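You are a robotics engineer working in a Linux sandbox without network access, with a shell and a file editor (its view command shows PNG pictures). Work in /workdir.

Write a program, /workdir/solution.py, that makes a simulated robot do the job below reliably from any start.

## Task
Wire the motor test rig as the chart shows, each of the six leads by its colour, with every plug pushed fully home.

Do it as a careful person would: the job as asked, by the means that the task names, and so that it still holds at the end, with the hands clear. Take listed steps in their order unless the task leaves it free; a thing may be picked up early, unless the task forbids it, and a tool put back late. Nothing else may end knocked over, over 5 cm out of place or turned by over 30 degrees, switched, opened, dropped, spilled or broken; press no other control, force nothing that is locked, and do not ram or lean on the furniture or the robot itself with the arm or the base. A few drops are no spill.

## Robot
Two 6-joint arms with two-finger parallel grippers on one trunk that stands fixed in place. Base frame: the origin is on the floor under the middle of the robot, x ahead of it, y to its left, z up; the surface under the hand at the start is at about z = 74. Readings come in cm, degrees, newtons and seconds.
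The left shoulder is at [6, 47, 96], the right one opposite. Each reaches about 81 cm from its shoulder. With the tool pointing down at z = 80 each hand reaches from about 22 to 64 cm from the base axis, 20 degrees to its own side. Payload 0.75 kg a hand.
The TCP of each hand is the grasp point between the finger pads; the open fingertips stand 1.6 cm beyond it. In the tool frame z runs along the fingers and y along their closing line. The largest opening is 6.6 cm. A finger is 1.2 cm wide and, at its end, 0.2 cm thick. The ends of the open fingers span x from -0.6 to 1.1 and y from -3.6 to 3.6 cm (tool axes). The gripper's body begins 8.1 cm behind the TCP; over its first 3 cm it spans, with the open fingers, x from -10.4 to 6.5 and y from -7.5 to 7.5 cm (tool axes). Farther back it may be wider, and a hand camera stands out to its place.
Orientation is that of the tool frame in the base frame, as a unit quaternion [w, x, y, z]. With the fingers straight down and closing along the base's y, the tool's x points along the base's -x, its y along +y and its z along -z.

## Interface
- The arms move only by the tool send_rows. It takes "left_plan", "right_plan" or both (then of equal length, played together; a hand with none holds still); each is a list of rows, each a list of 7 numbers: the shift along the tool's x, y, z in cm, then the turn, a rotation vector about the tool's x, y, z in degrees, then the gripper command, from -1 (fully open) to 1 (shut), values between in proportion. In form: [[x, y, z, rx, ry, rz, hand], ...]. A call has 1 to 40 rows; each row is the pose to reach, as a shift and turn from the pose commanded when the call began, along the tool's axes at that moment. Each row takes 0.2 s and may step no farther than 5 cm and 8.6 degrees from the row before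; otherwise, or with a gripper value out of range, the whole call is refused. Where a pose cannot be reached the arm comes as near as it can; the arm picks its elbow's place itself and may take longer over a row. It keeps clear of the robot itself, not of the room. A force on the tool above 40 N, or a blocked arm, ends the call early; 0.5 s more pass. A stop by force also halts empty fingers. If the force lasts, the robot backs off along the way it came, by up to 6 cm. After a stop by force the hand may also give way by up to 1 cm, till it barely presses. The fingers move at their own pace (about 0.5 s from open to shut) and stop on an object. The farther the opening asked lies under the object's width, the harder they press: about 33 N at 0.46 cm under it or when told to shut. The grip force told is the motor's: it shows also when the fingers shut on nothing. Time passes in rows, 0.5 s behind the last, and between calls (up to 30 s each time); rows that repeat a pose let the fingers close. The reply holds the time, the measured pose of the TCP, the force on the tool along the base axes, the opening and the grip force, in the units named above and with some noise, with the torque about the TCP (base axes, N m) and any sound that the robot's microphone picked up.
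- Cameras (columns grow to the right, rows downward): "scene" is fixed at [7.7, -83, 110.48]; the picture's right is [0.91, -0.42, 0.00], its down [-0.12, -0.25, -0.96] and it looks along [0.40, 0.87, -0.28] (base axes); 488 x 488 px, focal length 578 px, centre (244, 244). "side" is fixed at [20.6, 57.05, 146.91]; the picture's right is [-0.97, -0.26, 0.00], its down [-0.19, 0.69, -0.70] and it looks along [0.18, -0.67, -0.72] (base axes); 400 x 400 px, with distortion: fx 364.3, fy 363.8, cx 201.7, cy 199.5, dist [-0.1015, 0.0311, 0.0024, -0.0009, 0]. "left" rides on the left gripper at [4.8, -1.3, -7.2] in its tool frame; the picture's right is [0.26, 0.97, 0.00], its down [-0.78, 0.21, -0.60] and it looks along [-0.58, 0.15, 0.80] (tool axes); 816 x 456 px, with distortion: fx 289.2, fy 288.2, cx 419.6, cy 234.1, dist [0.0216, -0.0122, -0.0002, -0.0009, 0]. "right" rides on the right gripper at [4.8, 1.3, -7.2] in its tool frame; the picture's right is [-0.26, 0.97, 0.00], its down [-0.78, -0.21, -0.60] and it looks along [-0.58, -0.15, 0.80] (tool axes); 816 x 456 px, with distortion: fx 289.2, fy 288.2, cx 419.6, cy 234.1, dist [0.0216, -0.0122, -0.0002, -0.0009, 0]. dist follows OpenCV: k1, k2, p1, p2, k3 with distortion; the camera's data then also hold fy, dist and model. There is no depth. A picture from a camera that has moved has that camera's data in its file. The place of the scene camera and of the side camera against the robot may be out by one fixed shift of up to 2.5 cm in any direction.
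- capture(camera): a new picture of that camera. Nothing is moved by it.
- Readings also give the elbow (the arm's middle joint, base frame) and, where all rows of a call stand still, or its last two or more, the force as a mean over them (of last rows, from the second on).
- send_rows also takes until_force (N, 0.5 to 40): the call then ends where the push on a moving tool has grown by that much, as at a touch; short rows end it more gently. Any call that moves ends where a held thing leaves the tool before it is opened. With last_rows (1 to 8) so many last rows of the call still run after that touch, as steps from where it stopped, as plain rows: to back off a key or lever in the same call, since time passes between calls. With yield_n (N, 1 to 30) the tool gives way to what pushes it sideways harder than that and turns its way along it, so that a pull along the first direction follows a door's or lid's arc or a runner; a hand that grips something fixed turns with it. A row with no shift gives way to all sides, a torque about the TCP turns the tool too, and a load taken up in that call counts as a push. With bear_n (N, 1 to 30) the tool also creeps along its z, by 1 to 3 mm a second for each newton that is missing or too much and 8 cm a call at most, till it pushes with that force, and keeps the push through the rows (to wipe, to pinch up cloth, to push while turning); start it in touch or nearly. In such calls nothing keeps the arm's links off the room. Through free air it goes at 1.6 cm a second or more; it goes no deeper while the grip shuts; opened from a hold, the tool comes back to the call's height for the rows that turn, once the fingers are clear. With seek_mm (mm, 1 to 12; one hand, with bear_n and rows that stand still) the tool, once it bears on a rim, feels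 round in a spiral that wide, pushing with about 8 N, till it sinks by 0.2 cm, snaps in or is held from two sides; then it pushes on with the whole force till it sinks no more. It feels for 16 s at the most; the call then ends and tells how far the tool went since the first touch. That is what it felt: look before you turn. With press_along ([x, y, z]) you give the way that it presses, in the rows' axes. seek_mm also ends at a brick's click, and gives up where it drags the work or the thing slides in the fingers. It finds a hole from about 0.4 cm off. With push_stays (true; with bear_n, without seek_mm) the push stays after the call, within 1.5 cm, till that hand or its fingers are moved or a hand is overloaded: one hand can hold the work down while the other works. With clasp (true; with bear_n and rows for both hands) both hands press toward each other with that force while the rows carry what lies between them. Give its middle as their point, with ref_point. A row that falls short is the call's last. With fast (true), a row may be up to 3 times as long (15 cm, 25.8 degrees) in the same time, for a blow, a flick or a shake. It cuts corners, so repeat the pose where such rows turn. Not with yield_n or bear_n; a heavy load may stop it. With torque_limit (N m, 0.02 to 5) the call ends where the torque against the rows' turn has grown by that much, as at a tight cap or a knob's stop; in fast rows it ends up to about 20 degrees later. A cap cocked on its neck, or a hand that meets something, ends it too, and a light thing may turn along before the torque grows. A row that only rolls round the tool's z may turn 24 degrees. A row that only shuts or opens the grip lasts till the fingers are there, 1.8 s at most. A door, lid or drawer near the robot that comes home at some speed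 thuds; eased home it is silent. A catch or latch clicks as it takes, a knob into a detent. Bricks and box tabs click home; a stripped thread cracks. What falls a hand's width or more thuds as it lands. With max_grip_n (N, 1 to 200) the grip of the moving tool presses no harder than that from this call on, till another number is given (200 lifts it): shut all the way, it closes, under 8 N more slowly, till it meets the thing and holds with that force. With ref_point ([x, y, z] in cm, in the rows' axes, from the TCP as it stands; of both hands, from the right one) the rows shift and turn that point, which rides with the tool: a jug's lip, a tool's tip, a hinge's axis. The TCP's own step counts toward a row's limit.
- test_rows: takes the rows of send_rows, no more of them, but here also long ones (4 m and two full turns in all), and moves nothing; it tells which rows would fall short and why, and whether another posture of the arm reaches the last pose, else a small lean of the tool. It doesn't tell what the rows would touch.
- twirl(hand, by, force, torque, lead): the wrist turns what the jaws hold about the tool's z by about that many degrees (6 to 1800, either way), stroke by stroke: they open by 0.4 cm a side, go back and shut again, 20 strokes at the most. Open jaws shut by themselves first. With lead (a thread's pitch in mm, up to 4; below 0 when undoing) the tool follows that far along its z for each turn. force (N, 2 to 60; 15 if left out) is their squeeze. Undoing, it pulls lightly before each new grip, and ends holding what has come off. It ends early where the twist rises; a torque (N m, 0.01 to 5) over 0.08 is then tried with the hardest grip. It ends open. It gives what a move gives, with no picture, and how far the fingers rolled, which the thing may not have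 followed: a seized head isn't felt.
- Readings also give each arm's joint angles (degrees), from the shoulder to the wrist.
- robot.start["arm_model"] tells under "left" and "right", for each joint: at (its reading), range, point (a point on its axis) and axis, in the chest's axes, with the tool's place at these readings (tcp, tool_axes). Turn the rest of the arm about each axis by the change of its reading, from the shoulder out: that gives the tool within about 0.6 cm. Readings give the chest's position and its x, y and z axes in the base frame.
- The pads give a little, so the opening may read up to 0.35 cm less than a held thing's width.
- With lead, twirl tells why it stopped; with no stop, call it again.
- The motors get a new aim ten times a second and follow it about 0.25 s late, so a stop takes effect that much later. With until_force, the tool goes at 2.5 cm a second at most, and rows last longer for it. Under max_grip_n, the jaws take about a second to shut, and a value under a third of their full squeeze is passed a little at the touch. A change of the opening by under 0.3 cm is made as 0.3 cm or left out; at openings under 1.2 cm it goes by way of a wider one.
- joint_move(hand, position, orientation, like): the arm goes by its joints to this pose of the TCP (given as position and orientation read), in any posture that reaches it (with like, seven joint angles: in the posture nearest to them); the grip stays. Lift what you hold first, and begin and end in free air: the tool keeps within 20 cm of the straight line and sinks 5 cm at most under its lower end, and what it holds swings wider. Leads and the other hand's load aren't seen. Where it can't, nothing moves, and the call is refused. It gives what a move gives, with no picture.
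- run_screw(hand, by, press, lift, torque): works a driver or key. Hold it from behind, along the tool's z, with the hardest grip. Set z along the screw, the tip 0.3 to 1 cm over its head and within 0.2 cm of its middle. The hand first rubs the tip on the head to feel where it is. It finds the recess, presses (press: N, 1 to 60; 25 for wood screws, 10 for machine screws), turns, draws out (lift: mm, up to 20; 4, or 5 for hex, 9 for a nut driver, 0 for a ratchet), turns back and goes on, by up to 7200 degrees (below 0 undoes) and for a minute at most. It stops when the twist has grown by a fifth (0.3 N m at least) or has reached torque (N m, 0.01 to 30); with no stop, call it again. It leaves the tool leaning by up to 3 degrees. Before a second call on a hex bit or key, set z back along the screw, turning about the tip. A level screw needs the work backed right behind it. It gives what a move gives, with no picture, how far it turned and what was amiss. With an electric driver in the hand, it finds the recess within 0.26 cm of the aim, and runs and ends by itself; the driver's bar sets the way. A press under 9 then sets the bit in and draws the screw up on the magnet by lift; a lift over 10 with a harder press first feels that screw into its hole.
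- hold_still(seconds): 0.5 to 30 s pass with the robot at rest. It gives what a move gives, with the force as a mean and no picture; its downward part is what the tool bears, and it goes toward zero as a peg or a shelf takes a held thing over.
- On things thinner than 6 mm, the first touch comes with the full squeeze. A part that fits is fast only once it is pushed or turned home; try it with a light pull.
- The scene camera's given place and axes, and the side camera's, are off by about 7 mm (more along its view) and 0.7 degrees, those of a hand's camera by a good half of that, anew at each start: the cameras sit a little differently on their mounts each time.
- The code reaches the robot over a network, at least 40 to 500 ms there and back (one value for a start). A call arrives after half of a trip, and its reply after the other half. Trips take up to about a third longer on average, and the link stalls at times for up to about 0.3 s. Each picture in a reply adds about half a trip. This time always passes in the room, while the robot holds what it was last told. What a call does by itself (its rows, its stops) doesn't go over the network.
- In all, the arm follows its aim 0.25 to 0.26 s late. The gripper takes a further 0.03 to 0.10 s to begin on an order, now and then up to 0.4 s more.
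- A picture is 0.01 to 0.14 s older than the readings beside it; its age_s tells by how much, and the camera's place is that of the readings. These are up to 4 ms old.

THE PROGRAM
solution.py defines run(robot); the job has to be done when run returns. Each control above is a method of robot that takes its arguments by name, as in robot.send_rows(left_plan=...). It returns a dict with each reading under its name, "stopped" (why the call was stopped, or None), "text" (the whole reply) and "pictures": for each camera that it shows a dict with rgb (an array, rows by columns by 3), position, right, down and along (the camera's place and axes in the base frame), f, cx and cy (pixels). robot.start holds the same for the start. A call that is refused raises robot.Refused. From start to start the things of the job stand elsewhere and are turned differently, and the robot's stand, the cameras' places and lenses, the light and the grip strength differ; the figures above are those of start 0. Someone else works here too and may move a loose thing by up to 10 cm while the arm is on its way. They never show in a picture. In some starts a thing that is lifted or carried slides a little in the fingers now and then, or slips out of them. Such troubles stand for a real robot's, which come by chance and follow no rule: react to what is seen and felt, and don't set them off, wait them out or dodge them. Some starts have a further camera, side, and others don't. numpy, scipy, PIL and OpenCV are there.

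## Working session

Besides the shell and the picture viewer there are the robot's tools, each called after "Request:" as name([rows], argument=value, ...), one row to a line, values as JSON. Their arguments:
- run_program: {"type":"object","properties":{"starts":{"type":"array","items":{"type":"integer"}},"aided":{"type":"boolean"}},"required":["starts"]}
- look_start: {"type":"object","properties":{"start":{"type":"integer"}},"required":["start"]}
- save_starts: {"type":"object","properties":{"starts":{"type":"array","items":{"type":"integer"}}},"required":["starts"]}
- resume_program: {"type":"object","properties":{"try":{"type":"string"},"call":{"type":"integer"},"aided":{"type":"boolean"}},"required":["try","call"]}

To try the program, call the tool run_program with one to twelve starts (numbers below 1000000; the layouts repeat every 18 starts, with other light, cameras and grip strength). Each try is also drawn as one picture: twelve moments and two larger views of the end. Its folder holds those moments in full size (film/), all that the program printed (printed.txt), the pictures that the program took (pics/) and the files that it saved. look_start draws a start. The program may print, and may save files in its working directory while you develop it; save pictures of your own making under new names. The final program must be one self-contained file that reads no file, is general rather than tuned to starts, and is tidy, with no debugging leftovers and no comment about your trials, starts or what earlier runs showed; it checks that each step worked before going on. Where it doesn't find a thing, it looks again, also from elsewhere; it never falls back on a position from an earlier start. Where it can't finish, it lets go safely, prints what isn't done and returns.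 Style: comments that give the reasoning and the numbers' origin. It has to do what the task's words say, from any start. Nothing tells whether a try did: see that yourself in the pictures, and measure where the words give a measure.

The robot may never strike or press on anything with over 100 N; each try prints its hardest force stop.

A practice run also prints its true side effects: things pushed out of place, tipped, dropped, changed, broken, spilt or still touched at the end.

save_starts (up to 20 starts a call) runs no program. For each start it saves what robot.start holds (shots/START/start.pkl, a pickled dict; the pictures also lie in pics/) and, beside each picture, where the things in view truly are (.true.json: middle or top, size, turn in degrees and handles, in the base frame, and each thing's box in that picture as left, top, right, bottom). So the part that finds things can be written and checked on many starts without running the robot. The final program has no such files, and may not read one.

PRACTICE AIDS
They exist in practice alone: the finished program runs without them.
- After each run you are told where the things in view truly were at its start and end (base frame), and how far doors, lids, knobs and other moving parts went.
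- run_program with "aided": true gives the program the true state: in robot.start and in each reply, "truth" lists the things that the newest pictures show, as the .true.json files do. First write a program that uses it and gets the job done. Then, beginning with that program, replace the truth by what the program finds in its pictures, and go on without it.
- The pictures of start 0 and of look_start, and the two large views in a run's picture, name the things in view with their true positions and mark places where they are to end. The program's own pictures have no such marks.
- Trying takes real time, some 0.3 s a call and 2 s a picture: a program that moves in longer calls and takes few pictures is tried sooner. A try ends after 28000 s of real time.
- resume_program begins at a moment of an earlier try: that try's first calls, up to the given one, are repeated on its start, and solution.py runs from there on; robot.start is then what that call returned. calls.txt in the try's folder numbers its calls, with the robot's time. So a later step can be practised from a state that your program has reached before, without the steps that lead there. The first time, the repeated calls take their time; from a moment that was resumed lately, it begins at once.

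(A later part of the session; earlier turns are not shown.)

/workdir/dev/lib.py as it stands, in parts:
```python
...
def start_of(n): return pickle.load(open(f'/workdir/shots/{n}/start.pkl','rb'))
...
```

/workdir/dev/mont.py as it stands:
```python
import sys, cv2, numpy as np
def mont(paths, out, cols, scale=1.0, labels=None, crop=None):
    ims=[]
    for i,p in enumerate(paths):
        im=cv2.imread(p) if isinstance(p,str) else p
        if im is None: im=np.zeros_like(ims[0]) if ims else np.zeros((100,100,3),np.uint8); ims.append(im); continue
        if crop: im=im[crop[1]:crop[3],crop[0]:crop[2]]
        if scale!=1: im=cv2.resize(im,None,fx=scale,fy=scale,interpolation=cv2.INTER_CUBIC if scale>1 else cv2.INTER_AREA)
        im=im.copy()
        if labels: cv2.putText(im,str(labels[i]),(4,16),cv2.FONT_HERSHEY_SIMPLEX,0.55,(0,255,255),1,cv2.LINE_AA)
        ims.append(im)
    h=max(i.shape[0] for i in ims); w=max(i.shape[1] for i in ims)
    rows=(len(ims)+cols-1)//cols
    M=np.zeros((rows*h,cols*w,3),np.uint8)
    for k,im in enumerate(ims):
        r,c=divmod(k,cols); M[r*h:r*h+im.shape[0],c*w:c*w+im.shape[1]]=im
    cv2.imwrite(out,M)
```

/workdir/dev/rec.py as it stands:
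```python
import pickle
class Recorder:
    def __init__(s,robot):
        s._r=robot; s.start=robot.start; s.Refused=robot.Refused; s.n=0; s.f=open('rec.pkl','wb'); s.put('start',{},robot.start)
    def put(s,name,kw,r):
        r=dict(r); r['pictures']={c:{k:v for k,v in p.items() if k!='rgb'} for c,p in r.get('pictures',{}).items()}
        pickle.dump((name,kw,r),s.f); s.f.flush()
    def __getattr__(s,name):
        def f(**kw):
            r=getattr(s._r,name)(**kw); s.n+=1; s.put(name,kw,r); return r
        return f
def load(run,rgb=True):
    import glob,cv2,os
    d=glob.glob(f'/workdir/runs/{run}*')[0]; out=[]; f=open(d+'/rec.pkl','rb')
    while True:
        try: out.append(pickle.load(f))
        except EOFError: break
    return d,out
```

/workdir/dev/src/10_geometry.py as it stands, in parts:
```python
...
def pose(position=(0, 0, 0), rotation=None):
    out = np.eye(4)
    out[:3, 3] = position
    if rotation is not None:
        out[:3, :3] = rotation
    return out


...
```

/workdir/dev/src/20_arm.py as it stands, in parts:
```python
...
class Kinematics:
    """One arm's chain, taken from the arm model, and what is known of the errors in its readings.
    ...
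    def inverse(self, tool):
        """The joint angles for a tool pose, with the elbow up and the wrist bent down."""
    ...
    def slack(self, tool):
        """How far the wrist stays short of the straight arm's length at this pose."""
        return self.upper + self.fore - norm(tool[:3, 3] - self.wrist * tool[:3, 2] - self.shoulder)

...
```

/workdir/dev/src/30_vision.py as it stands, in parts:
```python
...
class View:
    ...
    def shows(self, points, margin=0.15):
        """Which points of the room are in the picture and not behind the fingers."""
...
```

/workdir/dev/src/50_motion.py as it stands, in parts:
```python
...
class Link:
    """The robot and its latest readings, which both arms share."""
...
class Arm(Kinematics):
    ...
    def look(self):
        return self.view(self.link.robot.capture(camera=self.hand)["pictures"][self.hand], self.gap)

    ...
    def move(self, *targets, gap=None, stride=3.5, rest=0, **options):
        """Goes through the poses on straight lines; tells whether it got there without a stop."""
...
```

```bash
cd /workdir/runs/007_start0; cat log.txt | cut -c1-400
```

```text
unit 0.7983042998954956 410 [ 0.03 -0.01 -0.02 -0.26 -0.25 -0.3 ] [0.02 0.01 0.01 0.19 0.24 0.21]
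err [-0.05  0.09 -0.01  0.14 -0.01  0.52]
plug 0.7951089679271764 88 [ 0.06  0.01 -0.04  0.08  0.31  0.32] [0.07 0.02 0.05 0.81 0.66 0.35]
err [0.08 0.09 1.01]
err [ 0.05 -0.06  0.05]
err [ 0.   -0.05 -0.03] [ 0.25 -0.32 -0.01]
err [ 0.02 -0.05 -0.  ] [ 0.13 -0.05 -0.35]
down 11.9 stop None F [0.6, -0.9, -1.7] gap 3.2 0.1 | []
shut 13.4 stop None F [0.0, 2.0, -0.4] gap 1.6 33.1 | []
lift 14.8 stop None F [4.3, -3.8, -5.2] gap 1.6 32.9 | []
inhand 0.6204138054087357 65 [ 0.09 -0.05  0.03 -0.2  -0.37 -0.22] [0.11 0.04 0.05 1.38 0.82 0.77]
-3 [-3.19  0.12 -0.21  0.03  0.29 -0.1 ]
-3 [-3.08  0.   -0.11  0.25  0.46  0.1 ]
  inhand 0.5365449589542985 67 [-0.01 -0.01  0.    0.07  0.31 -0.04]
  unit 0.8373692125952801 93 [-0.06  0.01  0.    0.01  0.06  0.14] [0.05 0.02 0.03 0.22 0.26 0.35]
-1.5 [-1.53 -0.03 -0.11  0.34 -0.03 -0.51]
-1.5 [-1.49 -0.15 -0.08 -0.4   0.2   0.34]
  inhand 0.504605214788307 67 [-0.1   0.01  0.03 -0.05  0.98  0.9 ]
  unit 0.8893774294468507 116 [-0.06 -0.01  0.03 -0.09  0.14  0.32] [0.03 0.01 0.02 0.2  0.23 0.34]
-0.6 [-0.6  -0.11  0.07 -0.15  0.12 -0.33]
-0.6 [-0.51  0.17  0.03  0.23 -0.27  0.28]
  inhand 0.6015803648781113 67 [ 0.02 -0.02  0.01 -0.15 -1.45 -0.87]
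  unit 0.8843460518138989 119 [-0.06  0.01 -0.   -0.06 -0.02  0.22] [0.03 0.01 0.02 0.18 0.23 0.34]
[-0.48 -0.08 -0.03  0.32  0.22 -0.25]
[-0.41 -0.14 -0.02 -0.23 -0.18 -0.07]
[-0.48  0.06 -0.17  0.18  0.37 -0.19]
ready 24.5 stop None F [2.3, -0.6, -3.9] gap 1.58 32.6 | []
touch 26.5 stop stopped in row 5 (left hand): the force on the tool changed by as much as was asked; the commanded pose now lies on the row's line, as far along as the tool got F [-1.4, 0.9, 1.0] gap 1.6 32.8 | ["stopped in row 5 (left hand): the force on the tool changed by as much as was asked; the commanded pose now lies on the row's line, as far along as the tool got"]
[ 0.09  0.01 -0.1   0.3   0.37  0.72]
seek 44.1 stop stopped in row 3 (left hand): it sank and bears again, or is held from two sides; the commanded pose is now the measured one F [-3.4, 2.7, 3.9] gap 1.58 33.1 | ['the left tool went since the first touch: [0.77, 0.04, 0.13]', 'heard: snap', 'stopped in row 3 (left hand): it sank and bears again, or is held from two sides; the commanded pose is now the measured one']
[ 0.86  0.01 -0.14  1.94  4.27 -0.52]
time_s: 44.1
left_position: [49.58, 20.84, 79.2]
left_orientation: [0.258, -0.066, 0.964, -0.019]
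left_wrist_force: [-3.4, 2.7, 3.9]
left_mean force: [-14.46, 3.53, 3.75]
left_ft_torque: [-0.31, 0.07, -0.1]
left_finger_gap: 1.58
left_gripper_force: 33.1
left_joint angles: [37.8, 33.3, 0.0, 101.9, -42.6, 26.7, 81.1]
left_elbow: [22.89, 33.81, 117.8]
right_position: [28.61, -39.96, 100.08]
right_orientation: [-0.022, 0.058, 0.998, 0.033]
right_wrist_force: [0.2, 0.4, 0.0]
right_mean force: [0.54, 0.2, 0.28]
right_ft_torque: [-0.01, 0.01, 0.01]
right_finger_gap: 6.6
right_gripper_force: 0.1
right_joint angles: [13.6, -21.1, 0.0, 123.0, 4.5, 79.6, 19.2]
right_elbow: [0.91, -48.2, 126.12]
left joints allow a turn about the tool's z of: [250.0, -90.0]
the left tool went since the first touch: [0.77, 0.04, 0.13]
chest position: [-0.01, 0.01, 95.99]
chest axes: [[1.0, -0.0001, 0.0002], [0.0001, 1.0, 0.0], [-0.0002, 0.0, 1.0]]
heard: snap
stopped in row 3 (left hand): it sank and bears again, or is held from two sides; the commanded pose is now the measured one
open 45.5 stop None F [1.1, -0.2, -0.8] gap 2.79 0.0 | []
[ 0.92 -0.08 -0.1   1.68  4.12 -0.48]
```

View /workdir/runs/007_start0/m.png

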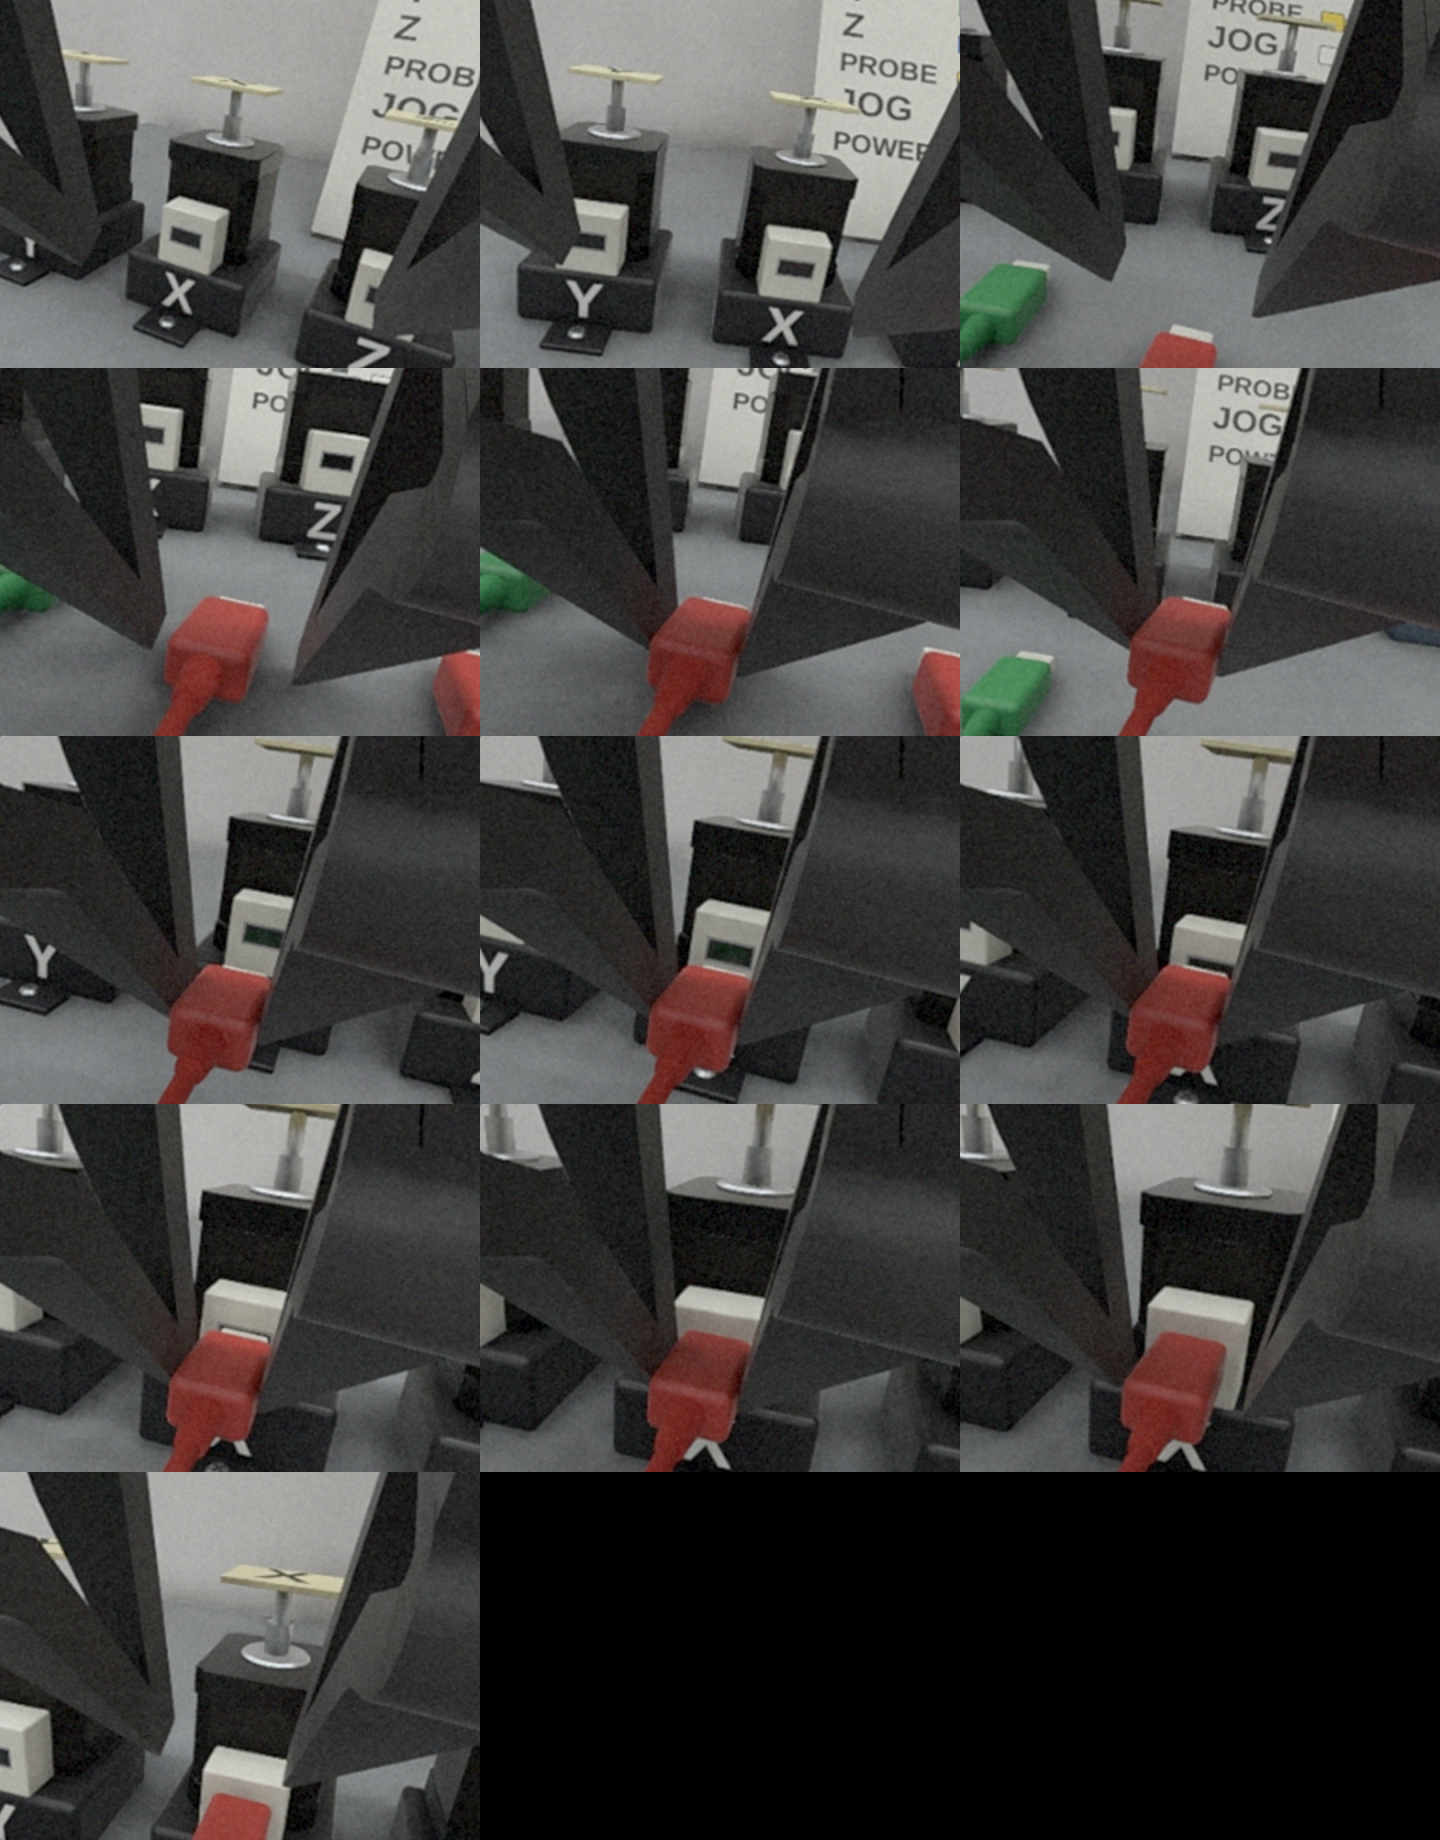

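```bash
cd /workdir; cat runs/005_start0/solution.py; cd dev; python - <<'E'
import rec
d,L=rec.load('007')
for n,k,r in L:
    if 'snap' in r.get('text',''): print({a:b for a,b in r.items() if not a.startswith(('left_','right_','text'))})
import pickle,numpy as np
for s in list(range(24))+[36,37,38,39,1000,1001,5003,77777]:
    st=pickle.load(open(f'/workdir/shots/{s}/start.pkl','rb')); print(s,st['left_position'],st['right_position'],st['chest position'],list(st['pictures']))
E
```

```text
import sys; sys.path.insert(0,'/workdir/dev')
from base import *
def run(robot):
    b=Bot(robot); rng=np.random.default_rng(1)
    b.cap('left','start'); b.cap('right','start')
    b.go('right',[30,-40,100],toolR())
    for h in ('left','right'):
        sg=SIDE[h]
        if h=='right': b.go('left',[30,20,92],toolR(0,20)); b.go('left',[30,40,100],toolR())
        P=[]
        for y in (np.arange(30,-6,-4) if h=='left' else np.arange(-38,2,4)):
            for k in range(4):
                for t in range(100):
                    p=[rng.uniform(42,49),y+rng.uniform(-1.5,1.5),rng.uniform(80,84)] if k<3 else [rng.uniform(34,46),y,rng.uniform(85,95)]
                    R=toolR(rng.uniform(-20,20),rng.uniform(15,42) if k<3 else rng.uniform(-10,25),rng.uniform(-5,5))
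                    if reach(h,p,R)<58.5: P.append((p,R)); break
        for p,R in P:
            r=b.go(h,p,R,hold=1)
            print(h,np.array(p),*b.err(h),r[h+'_wrist_force'],np.round(reach(h,p,R),1), np.array(r[h+'_joint angles'])[[0,1,3,4,5,6]]-ik(h,p,R))
            b.cap(h)
    b.save()
{'stopped': 'stopped in row 3 (left hand): it sank and bears again, or is held from two sides; the commanded pose is now the measured one', 'time_s': 44.1, "left joints allow a turn about the tool's z of": [250.0, -90.0], 'the left tool went since the first touch': [0.77, 0.04, 0.13], 'chest position': [-0.01, 0.01, 95.99], 'chest axes': [[1.0, -0.0001, 0.0002], [0.0001, 1.0, 0.0], [-0.0002, 0.0, 1.0]], 'heard': 'snap', 'stopped in row 3 (left hand)': 'it sank and bears again, or is held from two sides; the commanded pose is now the measured one', 'pictures': {}}
0 [27.79, 7.93, 106.11] [35.07, -22.61, 108.39] [-0.0, 0.01, 95.99] ['scene', 'right', 'left', 'side']
1 [33.53, 10.96, 98.61] [34.4, -23.6, 107.4] [0.01, 0.0, 95.98] ['scene', 'right', 'left', 'side']
2 [34.74, 5.63, 98.43] [32.65, -26.09, 108.42] [-0.01, 0.01, 96.0] ['scene', 'right', 'left', 'side']
3 [33.29, 11.53, 98.61] [37.37, -27.25, 109.34] [0.01, 0.0, 95.97] ['scene', 'right', 'left', 'side']
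4 [26.67, 11.08, 106.37] [31.88, -15.21, 105.43] [-0.0, 0.0, 96.0] ['scene', 'right', 'left', 'side']
5 [34.81, 5.24, 98.54] [43.04, -32.87, 101.07] [-0.01, 0.02, 96.01] ['scene', 'right', 'left', 'side']
6 [35.12, 2.63, 100.68] [37.1, -30.98, 109.13] [-0.01, -0.01, 96.02] ['scene', 'right', 'left', 'side']
7 [28.54, 3.95, 105.31] [37.96, -32.76, 105.07] [0.0, -0.01, 95.99] ['scene', 'right', 'left', 'side']
8 [27.08, 10.27, 106.45] [38.9, -22.66, 104.03] [-0.02, 0.01, 96.0] ['scene', 'right', 'left', 'side']
9 [35.13, 1.54, 98.43] [42.12, -36.18, 105.71] [0.0, -0.01, 96.0] ['scene', 'right', 'left', 'side']
10 [31.67, 15.67, 104.33] [27.74, -7.91, 105.74] [-0.01, -0.0, 96.0] ['scene', 'right', 'left', 'side']
11 [27.28, 9.57, 105.55] [31.01, -16.98, 105.1] [0.01, 0.0, 96.0] ['scene', 'right', 'left', 'side']
12 [32.29, 14.32, 105.02] [34.07, -8.92, 102.68] [-0.02, 0.0, 96.0] ['scene', 'right', 'left', 'side']
13 [34.51, 6.84, 98.52] [35.99, -21.11, 105.46] [0.0, -0.01, 96.02] ['scene', 'right', 'left', 'side']
14 [33.82, 10.05, 101.87] [33.96, -24.35, 107.93] [-0.0, 0.0, 95.98] ['scene', 'right', 'left', 'side']
15 [27.67, 8.32, 105.32] [35.73, -29.37, 104.93] [-0.0, -0.0, 96.01] ['scene', 'right', 'left', 'side']
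16 [28.55, 3.76, 106.32] [33.79, -24.57, 108.76] [0.0, 0.01, 95.98] ['scene', 'right', 'left', 'side']
17 [28.51, 4.4, 104.91] [36.76, -19.66, 98.66] [0.0, 0.01, 96.0] ['scene', 'right', 'left', 'side']
18 [33.45, 11.34, 104.92] [31.78, -15.33, 106.04] [-0.01, -0.01, 96.01] ['scene', 'right', 'left', 'side']
19 [33.91, 9.64, 101.97] [36.97, -19.23, 101.97] [0.0, -0.01, 96.01] ['scene', 'right', 'left', 'side']
20 [35.1, 2.61, 101.75] [42.29, -29.01, 103.39] [0.02, -0.0, 96.01] ['scene', 'right', 'left', 'side']
21 [27.55, 8.57, 105.28] [35.28, -22.31, 105.54] [0.01, 0.02, 96.01] ['scene', 'right', 'left', 'side']
22 [33.56, 10.8, 102.31] [36.63, -19.97, 104.16] [0.01, -0.02, 95.99] ['scene', 'right', 'left', 'side']
23 [27.86, 7.44, 106.28] [34.42, -23.68, 107.47] [-0.02, 0.0, 95.99] ['scene', 'right', 'left', 'side']
36 [34.41, 7.71, 103.43] [31.44, -16.04, 108.17] [0.01, -0.01, 96.0] ['scene', 'right', 'left', 'side']
37 [32.68, 13.37, 105.07] [31.97, -14.89, 105.35] [-0.01, -0.01, 96.01] ['scene', 'right', 'left', 'side']
38 [34.93, 4.21, 98.44] [41.91, -42.29, 110.1] [0.0, 0.01, 95.99] ['scene', 'right', 'left', 'side']
39 [28.13, 6.25, 105.37] [40.86, -26.72, 100.9] [-0.0, -0.01, 95.99] ['scene', 'right', 'left', 'side']
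1000 [33.69, 24.79, 109.69] [33.2, -11.86, 104.21] [0.01, -0.01, 96.0] ['scene', 'right', 'left', 'side']
1001 [34.34, 7.91, 98.53] [31.18, -16.69, 104.68] [0.0, 0.02, 95.99] ['scene', 'right', 'left', 'side']
5003 [34.11, 8.92, 98.59] [33.68, -24.74, 106.84] [0.0, 0.01, 96.01] ['scene', 'right', 'left', 'side']
77777 [34.86, 4.93, 98.51] [30.09, -18.52, 109.24] [0.01, -0.0, 96.0] ['scene', 'right', 'left', 'side']
```

```bash
cd /workdir/dev; cat > src/55_survey.py <<'E'
# ------------------------------------------------------------------ the first look round

def tool_pose(position, heading=0.0, pitch=0.0, roll=0.0):
    """The tool with its fingers down, closing across the heading, and swung forward by the pitch."""
    return pose(position, rot([0, 0, heading]) @ rot([roll, 0, 0]) @ rot([0, -pitch, 0]) @ np.diag([-1.0, 1, -1]))


def park(arm):
    arm.move(tool_pose([30, 40 * arm.side, 100]))


# Place, heading, pitch, roll and opening of the left hand, mirrored for the right one. They stay well
# above the leads and short of the rig, and bend every joint both ways so that its offset shows.
SURVEY = [
    (35, 38, 90, 0, -15, 0, 1.3), (36, 30, 88, -30, 0, 0, 3.6), (41, 36, 85, -15, 35, 0, 6.6),
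    (34, 30, 94, 20, 5, 8, 6.6), (41, 26, 84, 15, 30, -8, 6.6), (33, 18, 93, 0, -15, 0, 6.6),
    (40, 16, 88, -30, 20, 10, 6.6), (41, 10, 84, 20, 35, 0, 6.6), (34, 6, 92, -10, 0, -10, 6.6),
    (40, 2, 84, 5, 38, 0, 6.6), (37, -2, 87, -25, 25, 0, 6.6),
]


def look_round(arm):
    views = []
    for x, y, z, heading, pitch, roll, gap in SURVEY:
        arm.move(tool_pose([x, y * arm.side, z], heading * arm.side, pitch, roll * arm.side), gap=gap, rest=2)
        views.append(arm.look())
    park(arm)
    return views
E
export OMP_NUM_THREADS=1; python - <<'E'
from lib import *
st=start_of(0); a=Kinematics('left',st)
for x,y,z,h,p,r,g in SURVEY:
    T=tool_pose([x,y,z],h,p,r); print(round(a.slack(T),1),a.inverse(T))
E
cat > ../solution.py <<'E'
import sys; sys.path.insert(0,'/workdir/dev')
from lib import *
from rec import Recorder
def run(robot):
    robot=Recorder(robot); link=Link(robot); L,R=Arm('left',link),Arm('right',link)
    park(R); look_round(L); look_round(R)
E
```

```text
22.8 [ 14.76   7.39 114.14   3.95  73.04  13.12]
24.1 [ 29.54   7.4  117.13  -0.    55.47  -0.46]
34.8 [ 18.56   3.16 140.8  -62.01   2.31  64.91]
22.3 [ 36.48   1.14 112.79  -9.12  70.22  59.54]
27.6 [ 40.68  13.7  125.19 -51.29  26.24 101.72]
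14.3 [42.03 18.42 91.62 10.1  81.34 39.51]
18.9 [ 48.98  18.2  104.38 -22.72  43.44  31.9 ]
12.8 [ 59.36  35.99  87.18 -41.92  57.54 102.82]
10.8 [52.73 26.02 80.78  7.99 66.58 39.97]
9.5 [ 64.73  42.41  76.26 -44.43  55.58  93.88]
8.7 [ 62.8   37.92  73.38 -19.71  50.18  48.03]
```

```bash
cd /workdir/dev; sed -i 's/(41, 36, 85, -15, 35, 0, 6.6)/(41, 38, 85, 10, 15, 0, 6.6)/' src/55_survey.py
```

```text
(no output)
```

Request:
run_program(starts=[0,1,2,3,4,5,6,7,8])

```text
start 0: the program ran to its end; ended at 68 s after 47 calls; force stops 0; side effects: none; picture: runs/008_start0/film.png
truly, at the start (base frame, cm): red lead middle [28.5, 16.4, 74.3]; red plug middle [40.5, 16.6, 74.6], turned -103.0 degrees; red plug middle [39.3, 11.1, 74.6], turned -103.0 degrees; green lead middle [31.8, 25.3, 74.3]; green plug middle [43.6, 27.2, 74.6], turned -94.0 degrees; green plug middle [43.2, 21.6, 74.6], turned -94.0 degrees; blue lead middle [34.4, -3.6, 74.5]; blue plug middle [43.2, 4.6, 74.6], turned -64.0 degrees; blue plug middle [45.7, -0.1, 74.6], turned -57.0 degrees; yellow lead middle [33.6, -7.5, 74.5]; yellow plug middle [46.1, -9.4, 74.6], turned -112.0 degrees; yellow plug middle [43.0, -14.6, 74.6], turned -108.0 degrees; white lead middle [32.7, -15.5, 74.3]; white plug middle [43.7, -20.1, 74.6], turned -126.0 degrees; white plug middle [40.4, -24.6, 74.6], turned -126.0 degrees; black lead middle [32.4, -33.3, 74.3]
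truly, at the end (base frame, cm): red lead middle [28.5, 16.4, 74.3]; red plug middle [40.5, 16.6, 74.6], turned -103.0 degrees; red plug middle [39.3, 11.1, 74.6], turned -103.0 degrees; green lead middle [31.8, 25.3, 74.3]; green plug middle [43.6, 27.2, 74.6], turned -94.0 degrees; green plug middle [43.2, 21.6, 74.6], turned -94.0 degrees; blue lead middle [34.4, -3.6, 74.5]; blue plug middle [43.2, 4.6, 74.6], turned -64.0 degrees; blue plug middle [45.7, -0.1, 74.6], turned -57.0 degrees; yellow lead middle [33.6, -7.5, 74.5]; yellow plug middle [46.1, -9.4, 74.6], turned -112.0 degrees; yellow plug middle [43.0, -14.6, 74.6], turned -108.0 degrees; white lead middle [32.7, -15.5, 74.3]; white plug middle [43.7, -20.1, 74.6], turned -126.0 degrees; white plug middle [40.4, -24.6, 74.6], turned -126.0 degrees; black lead middle [32.4, -33.3, 74.3]

start 1: the program ran to its end; ended at 61 s after 47 calls; force stops 0; side effects: none; picture: runs/008_start1/film.png
truly, at the start (base frame, cm): red lead middle [26.6, 10.7, 74.4]; red plug middle [38.7, 13.7, 74.6], turned -84.0 degrees; red plug middle [37.6, 8.8, 74.6], turned -85.0 degrees; green lead middle [27.9, 33.0, 74.3]; green plug middle [39.5, 30.0, 74.6], turned -118.0 degrees; green plug middle [36.9, 25.1, 74.6], turned -118.0 degrees; blue lead middle [28.4, 3.7, 74.4]; blue plug middle [40.2, 1.6, 74.6], turned -112.0 degrees; blue plug middle [38.0, -3.6, 74.6], turned -113.0 degrees; yellow lead middle [33.6, -8.1, 74.3]; yellow plug middle [45.4, -3.8, 74.6], turned -99.0 degrees; yellow plug middle [44.5, -9.3, 74.6], turned -99.0 degrees; white lead middle [31.6, -29.3, 74.4]; white plug middle [41.1, -21.7, 74.6], turned -65.0 degrees; white plug middle [43.0, -26.4,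 74.6], turned -62.0 degrees; black lead middle [33.9, -32.3, 74.4]
truly, at the end (base frame, cm): red lead middle [26.6, 10.7, 74.4]; red plug middle [38.7, 13.7, 74.6], turned -84.0 degrees; red plug middle [37.6, 8.8, 74.6], turned -85.0 degrees; green lead middle [27.9, 33.0, 74.3]; green plug middle [39.5, 30.0, 74.6], turned -118.0 degrees; green plug middle [36.9, 25.1, 74.6], turned -118.0 degrees; blue lead middle [28.4, 3.7, 74.4]; blue plug middle [40.2, 1.6, 74.6], turned -112.0 degrees; blue plug middle [38.0, -3.6, 74.6], turned -113.0 degrees; yellow lead middle [33.6, -8.1, 74.3]; yellow plug middle [45.4, -3.8, 74.6], turned -99.0 degrees; yellow plug middle [44.5, -9.3, 74.6], turned -99.0 degrees; white lead middle [31.6, -29.3, 74.4]; white plug middle [41.1, -21.7, 74.6], turned -65.0 degrees; white plug middle [43.0, -26.4, 74.6], turned -62.0 degrees; black lead middle [33.9, -32.3, 74.4]

start 2: the program ran to its end; ended at 74 s after 47 calls; force stops 0; side effects: none; picture: runs/008_start2/film.png
truly, at the start (base frame, cm): red lead middle [39.3, 4.1, 74.4]; red plug middle [50.7, 8.2, 74.6], turned -88.0 degrees; red plug middle [50.9, 2.7, 74.6], turned -88.0 degrees; green lead middle [29.0, 12.7, 74.3]; green plug middle [40.9, 13.9, 74.6], turned -98.0 degrees; green plug middle [40.2, 8.4, 74.6], turned -98.0 degrees; blue lead middle [39.4, -1.6, 74.3]; blue plug middle [51.4, -1.8, 74.6], turned -105.0 degrees; blue plug middle [50.0, -7.2, 74.6], turned -105.0 degrees; yellow lead middle [33.4, -21.6, 74.4]; yellow plug middle [43.5, -15.8, 74.6], turned -78.0 degrees; yellow plug middle [46.2, -21.0, 74.6], turned -81.0 degrees; white lead middle [33.2, -27.7, 74.3]; white plug middle [45.2, -30.7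, 74.6], turned -113.0 degrees; white plug middle [42.1, -35.2, 74.6], turned -119.0 degrees; black lead middle [37.8, -48.9, 74.3]
truly, at the end (base frame, cm): red lead middle [39.3, 4.1, 74.4]; red plug middle [50.7, 8.2, 74.6], turned -88.0 degrees; red plug middle [50.9, 2.7, 74.6], turned -88.0 degrees; green lead middle [29.0, 12.7, 74.3]; green plug middle [40.9, 13.9, 74.6], turned -98.0 degrees; green plug middle [40.2, 8.4, 74.6], turned -98.0 degrees; blue lead middle [39.4, -1.6, 74.3]; blue plug middle [51.4, -1.8, 74.6], turned -105.0 degrees; blue plug middle [50.0, -7.2, 74.6], turned -105.0 degrees; yellow lead middle [33.4, -21.6, 74.4]; yellow plug middle [43.5, -15.8, 74.6], turned -78.0 degrees; yellow plug middle [46.2, -21.0, 74.6], turned -81.0 degrees; white lead middle [33.2, -27.7, 74.3]; white plug middle [45.2, -30.7, 74.6], turned -113.0 degrees; white plug middle [42.1, -35.2, 74.6], turned -119.0 degrees; black lead middle [37.8, -48.9, 74.3]

start 3: the program ran to its end; ended at 72 s after 47 calls; force stops 0; side effects: none; picture: runs/008_start3/film.png
truly, at the start (base frame, cm): red lead middle [39.4, 6.7, 74.3]; red plug middle [51.2, 9.1, 74.6], turned -92.0 degrees; red plug middle [51.0, 3.5, 74.6], turned -92.0 degrees; green lead middle [36.0, 18.7, 74.3]; green plug middle [46.1, 25.1, 74.6], turned -71.0 degrees; green plug middle [47.9, 19.8, 74.6], turned -71.0 degrees; blue lead middle [35.1, -3.4, 74.4]; blue plug middle [46.5, -0.8, 74.6], turned -90.0 degrees; blue plug middle [46.9, -4.9, 74.6], turned -85.0 degrees; yellow lead middle [38.5, -8.8, 74.3]; yellow plug middle [50.5, -11.5, 74.6], turned -115.0 degrees; yellow plug middle [48.0, -16.5, 74.6], turned -116.0 degrees; white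 lead middle [28.7, -27.5, 74.3]; white plug middle [40.0, -23.4, 74.6], turned -84.0 degrees; white plug middle [40.6, -29.0, 74.6], turned -84.0 degrees; black lead middle [26.2, -41.7, 74.2]
truly, at the end (base frame, cm): red lead middle [39.4, 6.7, 74.3]; red plug middle [51.2, 9.1, 74.6], turned -92.0 degrees; red plug middle [51.0, 3.5, 74.6], turned -92.0 degrees; green lead middle [36.0, 18.7, 74.3]; green plug middle [46.1, 25.1, 74.6], turned -71.0 degrees; green plug middle [47.9, 19.8, 74.6], turned -71.0 degrees; blue lead middle [35.1, -3.4, 74.4]; blue plug middle [46.5, -0.8, 74.6], turned -90.0 degrees; blue plug middle [46.9, -4.9, 74.6], turned -85.0 degrees; yellow lead middle [38.5, -8.8, 74.3]; yellow plug middle [50.5, -11.5, 74.6], turned -115.0 degrees; yellow plug middle [48.0, -16.5, 74.6], turned -116.0 degrees; white lead middle [28.7, -27.5, 74.3]; white plug middle [40.0, -23.4, 74.6], turned -84.0 degrees; white plug middle [40.6, -29.0, 74.6], turned -84.0 degrees; black lead middle [26.2, -41.7, 74.2]

start 4: the program ran to its end; ended at 83 s after 47 calls; force stops 0; side effects: none; picture: runs/008_start4/film.png
truly, at the start (base frame, cm): red lead middle [28.8, 14.5, 74.3]; red plug middle [40.3, 17.7, 74.6], turned -88.0 degrees; red plug middle [40.5, 12.1, 74.6], turned -88.0 degrees; green lead middle [28.7, 27.7, 74.3]; green plug middle [40.4, 29.8, 74.6], turned -93.0 degrees; green plug middle [40.1, 24.2, 74.6], turned -93.0 degrees; blue lead middle [30.7, 3.7, 74.3]; blue plug middle [42.4, 1.2, 74.6], turned -115.0 degrees; blue plug middle [40.0, -3.8, 74.6], turned -115.0 degrees; yellow lead middle [29.3, -13.5, 74.3]; yellow plug middle [41.1, -10.4, 74.6], turned -89.0 degrees; yellow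 plug middle [41.3, -16.0, 74.6], turned -89.0 degrees; white lead middle [26.8, -29.4, 74.3]; white plug middle [36.1, -21.7, 74.6], turned -64.0 degrees; white plug middle [38.5, -26.8, 74.6], turned -64.0 degrees; black lead middle [30.4, -36.8, 74.3]
truly, at the end (base frame, cm): red lead middle [28.8, 14.5, 74.3]; red plug middle [40.3, 17.7, 74.6], turned -88.0 degrees; red plug middle [40.5, 12.1, 74.6], turned -88.0 degrees; green lead middle [28.7, 27.7, 74.3]; green plug middle [40.4, 29.8, 74.6], turned -93.0 degrees; green plug middle [40.1, 24.2, 74.6], turned -93.0 degrees; blue lead middle [30.7, 3.7, 74.3]; blue plug middle [42.4, 1.2, 74.6], turned -115.0 degrees; blue plug middle [40.0, -3.8, 74.6], turned -115.0 degrees; yellow lead middle [29.3, -13.5, 74.3]; yellow plug middle [41.1, -10.4, 74.6], turned -89.0 degrees; yellow plug middle [41.3, -16.0, 74.6], turned -89.0 degrees; white lead middle [26.8, -29.4, 74.3]; white plug middle [36.1, -21.7, 74.6], turned -64.0 degrees; white plug middle [38.5, -26.8, 74.6], turned -64.0 degrees; black lead middle [30.4, -36.8, 74.3]

start 5: the program ran to its end; ended at 60 s after 47 calls; force stops 0; side effects: none; picture: runs/008_start5/film.png
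truly, at the start (base frame, cm): red lead middle [28.4, 7.6, 74.3]; red plug middle [40.1, 10.2, 74.6], turned -91.0 degrees; red plug middle [40.0, 4.6, 74.6], turned -91.0 degrees; green lead middle [31.4, 19.9, 74.3]; green plug middle [43.4, 20.2, 74.6], turned -102.0 degrees; green plug middle [42.2, 14.7, 74.6], turned -102.0 degrees; blue lead middle [32.7, -9.0, 74.3]; blue plug middle [42.6, -2.2, 74.6], turned -69.0 degrees; blue plug middle [44.6, -7.4, 74.6], turned -69.0 degrees; yellow lead middle [31.6, -18.2, 74.3]; yellow plug middle [43.4, -15.0, 74.6], turned -88.0 degrees; yellow plug middle [43.6, -20.6, 74.6], turned -88.0 degrees; white lead middle [33.3, -28.1, 74.3]; white plug middle [45.3, -26.8, 74.6], turned -97.0 degrees; white plug middle [44.6, -32.4, 74.6], turned -97.0 degrees; black lead middle [26.3, -47.0, 74.3]
truly, at the end (base frame, cm): red lead middle [28.4, 7.6, 74.3]; red plug middle [40.1, 10.2, 74.6], turned -91.0 degrees; red plug middle [40.0, 4.6, 74.6], turned -91.0 degrees; green lead middle [31.4, 19.9, 74.3]; green plug middle [43.4, 20.2, 74.6], turned -102.0 degrees; green plug middle [42.2, 14.7, 74.6], turned -102.0 degrees; blue lead middle [32.7, -9.0, 74.3]; blue plug middle [42.6, -2.2, 74.6], turned -69.0 degrees; blue plug middle [44.6, -7.4, 74.6], turned -69.0 degrees; yellow lead middle [31.6, -18.2, 74.3]; yellow plug middle [43.4, -15.0, 74.6], turned -88.0 degrees; yellow plug middle [43.6, -20.6, 74.6], turned -88.0 degrees; white lead middle [33.3, -28.1, 74.3]; white plug middle [45.3, -26.8, 74.6], turned -97.0 degrees; white plug middle [44.6, -32.4, 74.6], turned -97.0 degrees; black lead middle [26.3, -47.0, 74.3]

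start 6: the program ran to its end; ended at 64 s after 47 calls; force stops 0; side effects: none; picture: runs/008_start6/film.png
truly, at the start (base frame, cm): red lead middle [33.7, 1.9, 74.3]; red plug middle [45.6, 1.0, 74.6], turned -108.0 degrees; red plug middle [43.9, -4.3, 74.6], turned -108.0 degrees; green lead middle [35.0, 19.1, 74.3]; green plug middle [46.7, 17.0, 74.6], turned -113.0 degrees; green plug middle [44.5, 11.8, 74.6], turned -113.0 degrees; blue lead middle [34.3, -14.8, 74.3]; blue plug middle [45.8, -11.6, 74.6], turned -88.0 degrees; blue plug middle [46.0, -17.2, 74.6], turned -88.0 degrees; yellow lead middle [32.2, -26.4, 74.3]; yellow plug middle [43.8, -22.5, 74.6], turned -85.0 degrees; yellow plug middle [44.3, -28.0, 74.6], turned -85.0 degrees; white lead middle [33.9, -35.3, 75.7]; white plug middle [45.1, -32.8, 74.8], turned -150.0 degrees; white plug middle [45.4, -37.8, 74.8], turned -14.0 degrees; black lead middle [34.1, -40.3, 74.4]
truly, at the end (base frame, cm): red lead middle [33.7, 1.9, 74.3]; red plug middle [45.6, 1.0, 74.6], turned -108.0 degrees; red plug middle [43.9, -4.3, 74.6], turned -108.0 degrees; green lead middle [35.0, 19.1, 74.3]; green plug middle [46.7, 17.0, 74.6], turned -113.0 degrees; green plug middle [44.5, 11.8, 74.6], turned -113.0 degrees; blue lead middle [34.3, -14.8, 74.3]; blue plug middle [45.8, -11.6, 74.6], turned -88.0 degrees; blue plug middle [46.0, -17.2, 74.6], turned -88.0 degrees; yellow lead middle [32.2, -26.4, 74.3]; yellow plug middle [43.8, -22.5, 74.6], turned -85.0 degrees; yellow plug middle [44.3, -28.0, 74.6], turned -85.0 degrees; white lead middle [33.9, -35.3, 75.7]; white plug middle [45.1, -32.8, 74.8], turned -150.0 degrees; white plug middle [45.4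, -37.8, 74.8], turned -14.0 degrees; black lead middle [34.1, -40.3, 74.4]

start 7: the program ran to its end; ended at 71 s after 47 calls; force stops 0; side effects: none; picture: runs/008_start7/film.png
truly, at the start (base frame, cm): red lead middle [32.2, 7.6, 74.3]; red plug middle [43.5, 11.5, 74.6], turned -84.0 degrees; red plug middle [44.0, 5.9, 74.6], turned -84.0 degrees; green lead middle [29.5, 20.9, 74.3]; green plug middle [41.4, 21.7, 74.6], turned -99.0 degrees; green plug middle [40.5, 16.2, 74.6], turned -99.0 degrees; blue lead middle [33.6, -5.3, 74.3]; blue plug middle [45.1, -1.7, 74.6], turned -86.0 degrees; blue plug middle [45.4, -7.3, 74.6], turned -86.0 degrees; yellow lead middle [26.4, -15.8, 74.4]; yellow plug middle [37.9, -11.0, 74.6], turned -77.0 degrees; yellow plug middle [38.3, -16.2, 74.7], turned -77.0 degrees; white lead middle [31.8, -22.8, 74.4]; white plug middle [43.7, -23.7, 74.6], turned -106.0 degrees; white plug middle [42.0, -29.0, 74.6], turned -109.0 degrees; black lead middle [32.9, -40.1, 74.3]
truly, at the end (base frame, cm): red lead middle [32.2, 7.6, 74.3]; red plug middle [43.5, 11.5, 74.6], turned -84.0 degrees; red plug middle [44.0, 5.9, 74.6], turned -84.0 degrees; green lead middle [29.5, 20.9, 74.3]; green plug middle [41.4, 21.7, 74.6], turned -99.0 degrees; green plug middle [40.5, 16.2, 74.6], turned -99.0 degrees; blue lead middle [33.6, -5.3, 74.3]; blue plug middle [45.1, -1.7, 74.6], turned -86.0 degrees; blue plug middle [45.4, -7.3, 74.6], turned -86.0 degrees; yellow lead middle [26.4, -15.8, 74.4]; yellow plug middle [37.9, -11.0, 74.6], turned -77.0 degrees; yellow plug middle [38.3, -16.2, 74.7], turned -77.0 degrees; white lead middle [31.8, -22.8, 74.4]; white plug middle [43.7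, -23.7, 74.6], turned -106.0 degrees; white plug middle [42.0, -29.0, 74.6], turned -109.0 degrees; black lead middle [32.9, -40.1, 74.3]

start 8: the program ran to its end; ended at 59 s after 47 calls; force stops 0; side effects: none; picture: runs/008_start8/film.png
truly, at the start (base frame, cm): red lead middle [28.2, 10.9, 74.3]; red plug middle [38.5, 17.1, 74.6], turned -73.0 degrees; red plug middle [40.2, 11.7, 74.6], turned -73.0 degrees; green lead middle [29.8, 28.2, 74.3]; green plug middle [41.7, 28.8, 74.6], turned -101.0 degrees; green plug middle [40.7, 23.3, 74.6], turned -101.0 degrees; blue lead middle [26.9, 0.2, 74.4]; blue plug middle [38.5, 3.8, 74.6], turned -87.0 degrees; blue plug middle [38.5, -2.0, 74.6], turned -84.0 degrees; yellow lead middle [31.7, -4.9, 74.3]; yellow plug middle [43.7, -7.1, 74.6], turned -114.0 degrees; yellow plug middle [41.5, -12.2, 74.6], turned -114.0 degrees; white lead middle [30.8, -24.9, 74.3]; white plug middle [41.4, -19.1, 74.6], turned -75.0 degrees; white plug middle [42.8, -24.5, 74.6], turned -75.0 degrees; black lead middle [26.8, -32.6, 74.3]
truly, at the end (base frame, cm): red lead middle [28.2, 10.9, 74.3]; red plug middle [38.5, 17.1, 74.6], turned -73.0 degrees; red plug middle [40.2, 11.7, 74.6], turned -73.0 degrees; green lead middle [29.8, 28.2, 74.3]; green plug middle [41.7, 28.8, 74.6], turned -101.0 degrees; green plug middle [40.7, 23.3, 74.6], turned -101.0 degrees; blue lead middle [26.9, 0.2, 74.4]; blue plug middle [38.5, 3.8, 74.6], turned -87.0 degrees; blue plug middle [38.5, -2.0, 74.6], turned -84.0 degrees; yellow lead middle [31.7, -4.9, 74.3]; yellow plug middle [43.7, -7.1, 74.6], turned -114.0 degrees; yellow plug middle [41.5, -12.2, 74.6], turned -114.0 degrees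; white lead middle [30.8, -24.9, 74.3]; white plug middle [41.4, -19.1, 74.6], turned -75.0 degrees; white plug middle [42.8, -24.5, 74.6], turned -75.0 degrees; black lead middle [26.8, -32.6, 74.3]
```

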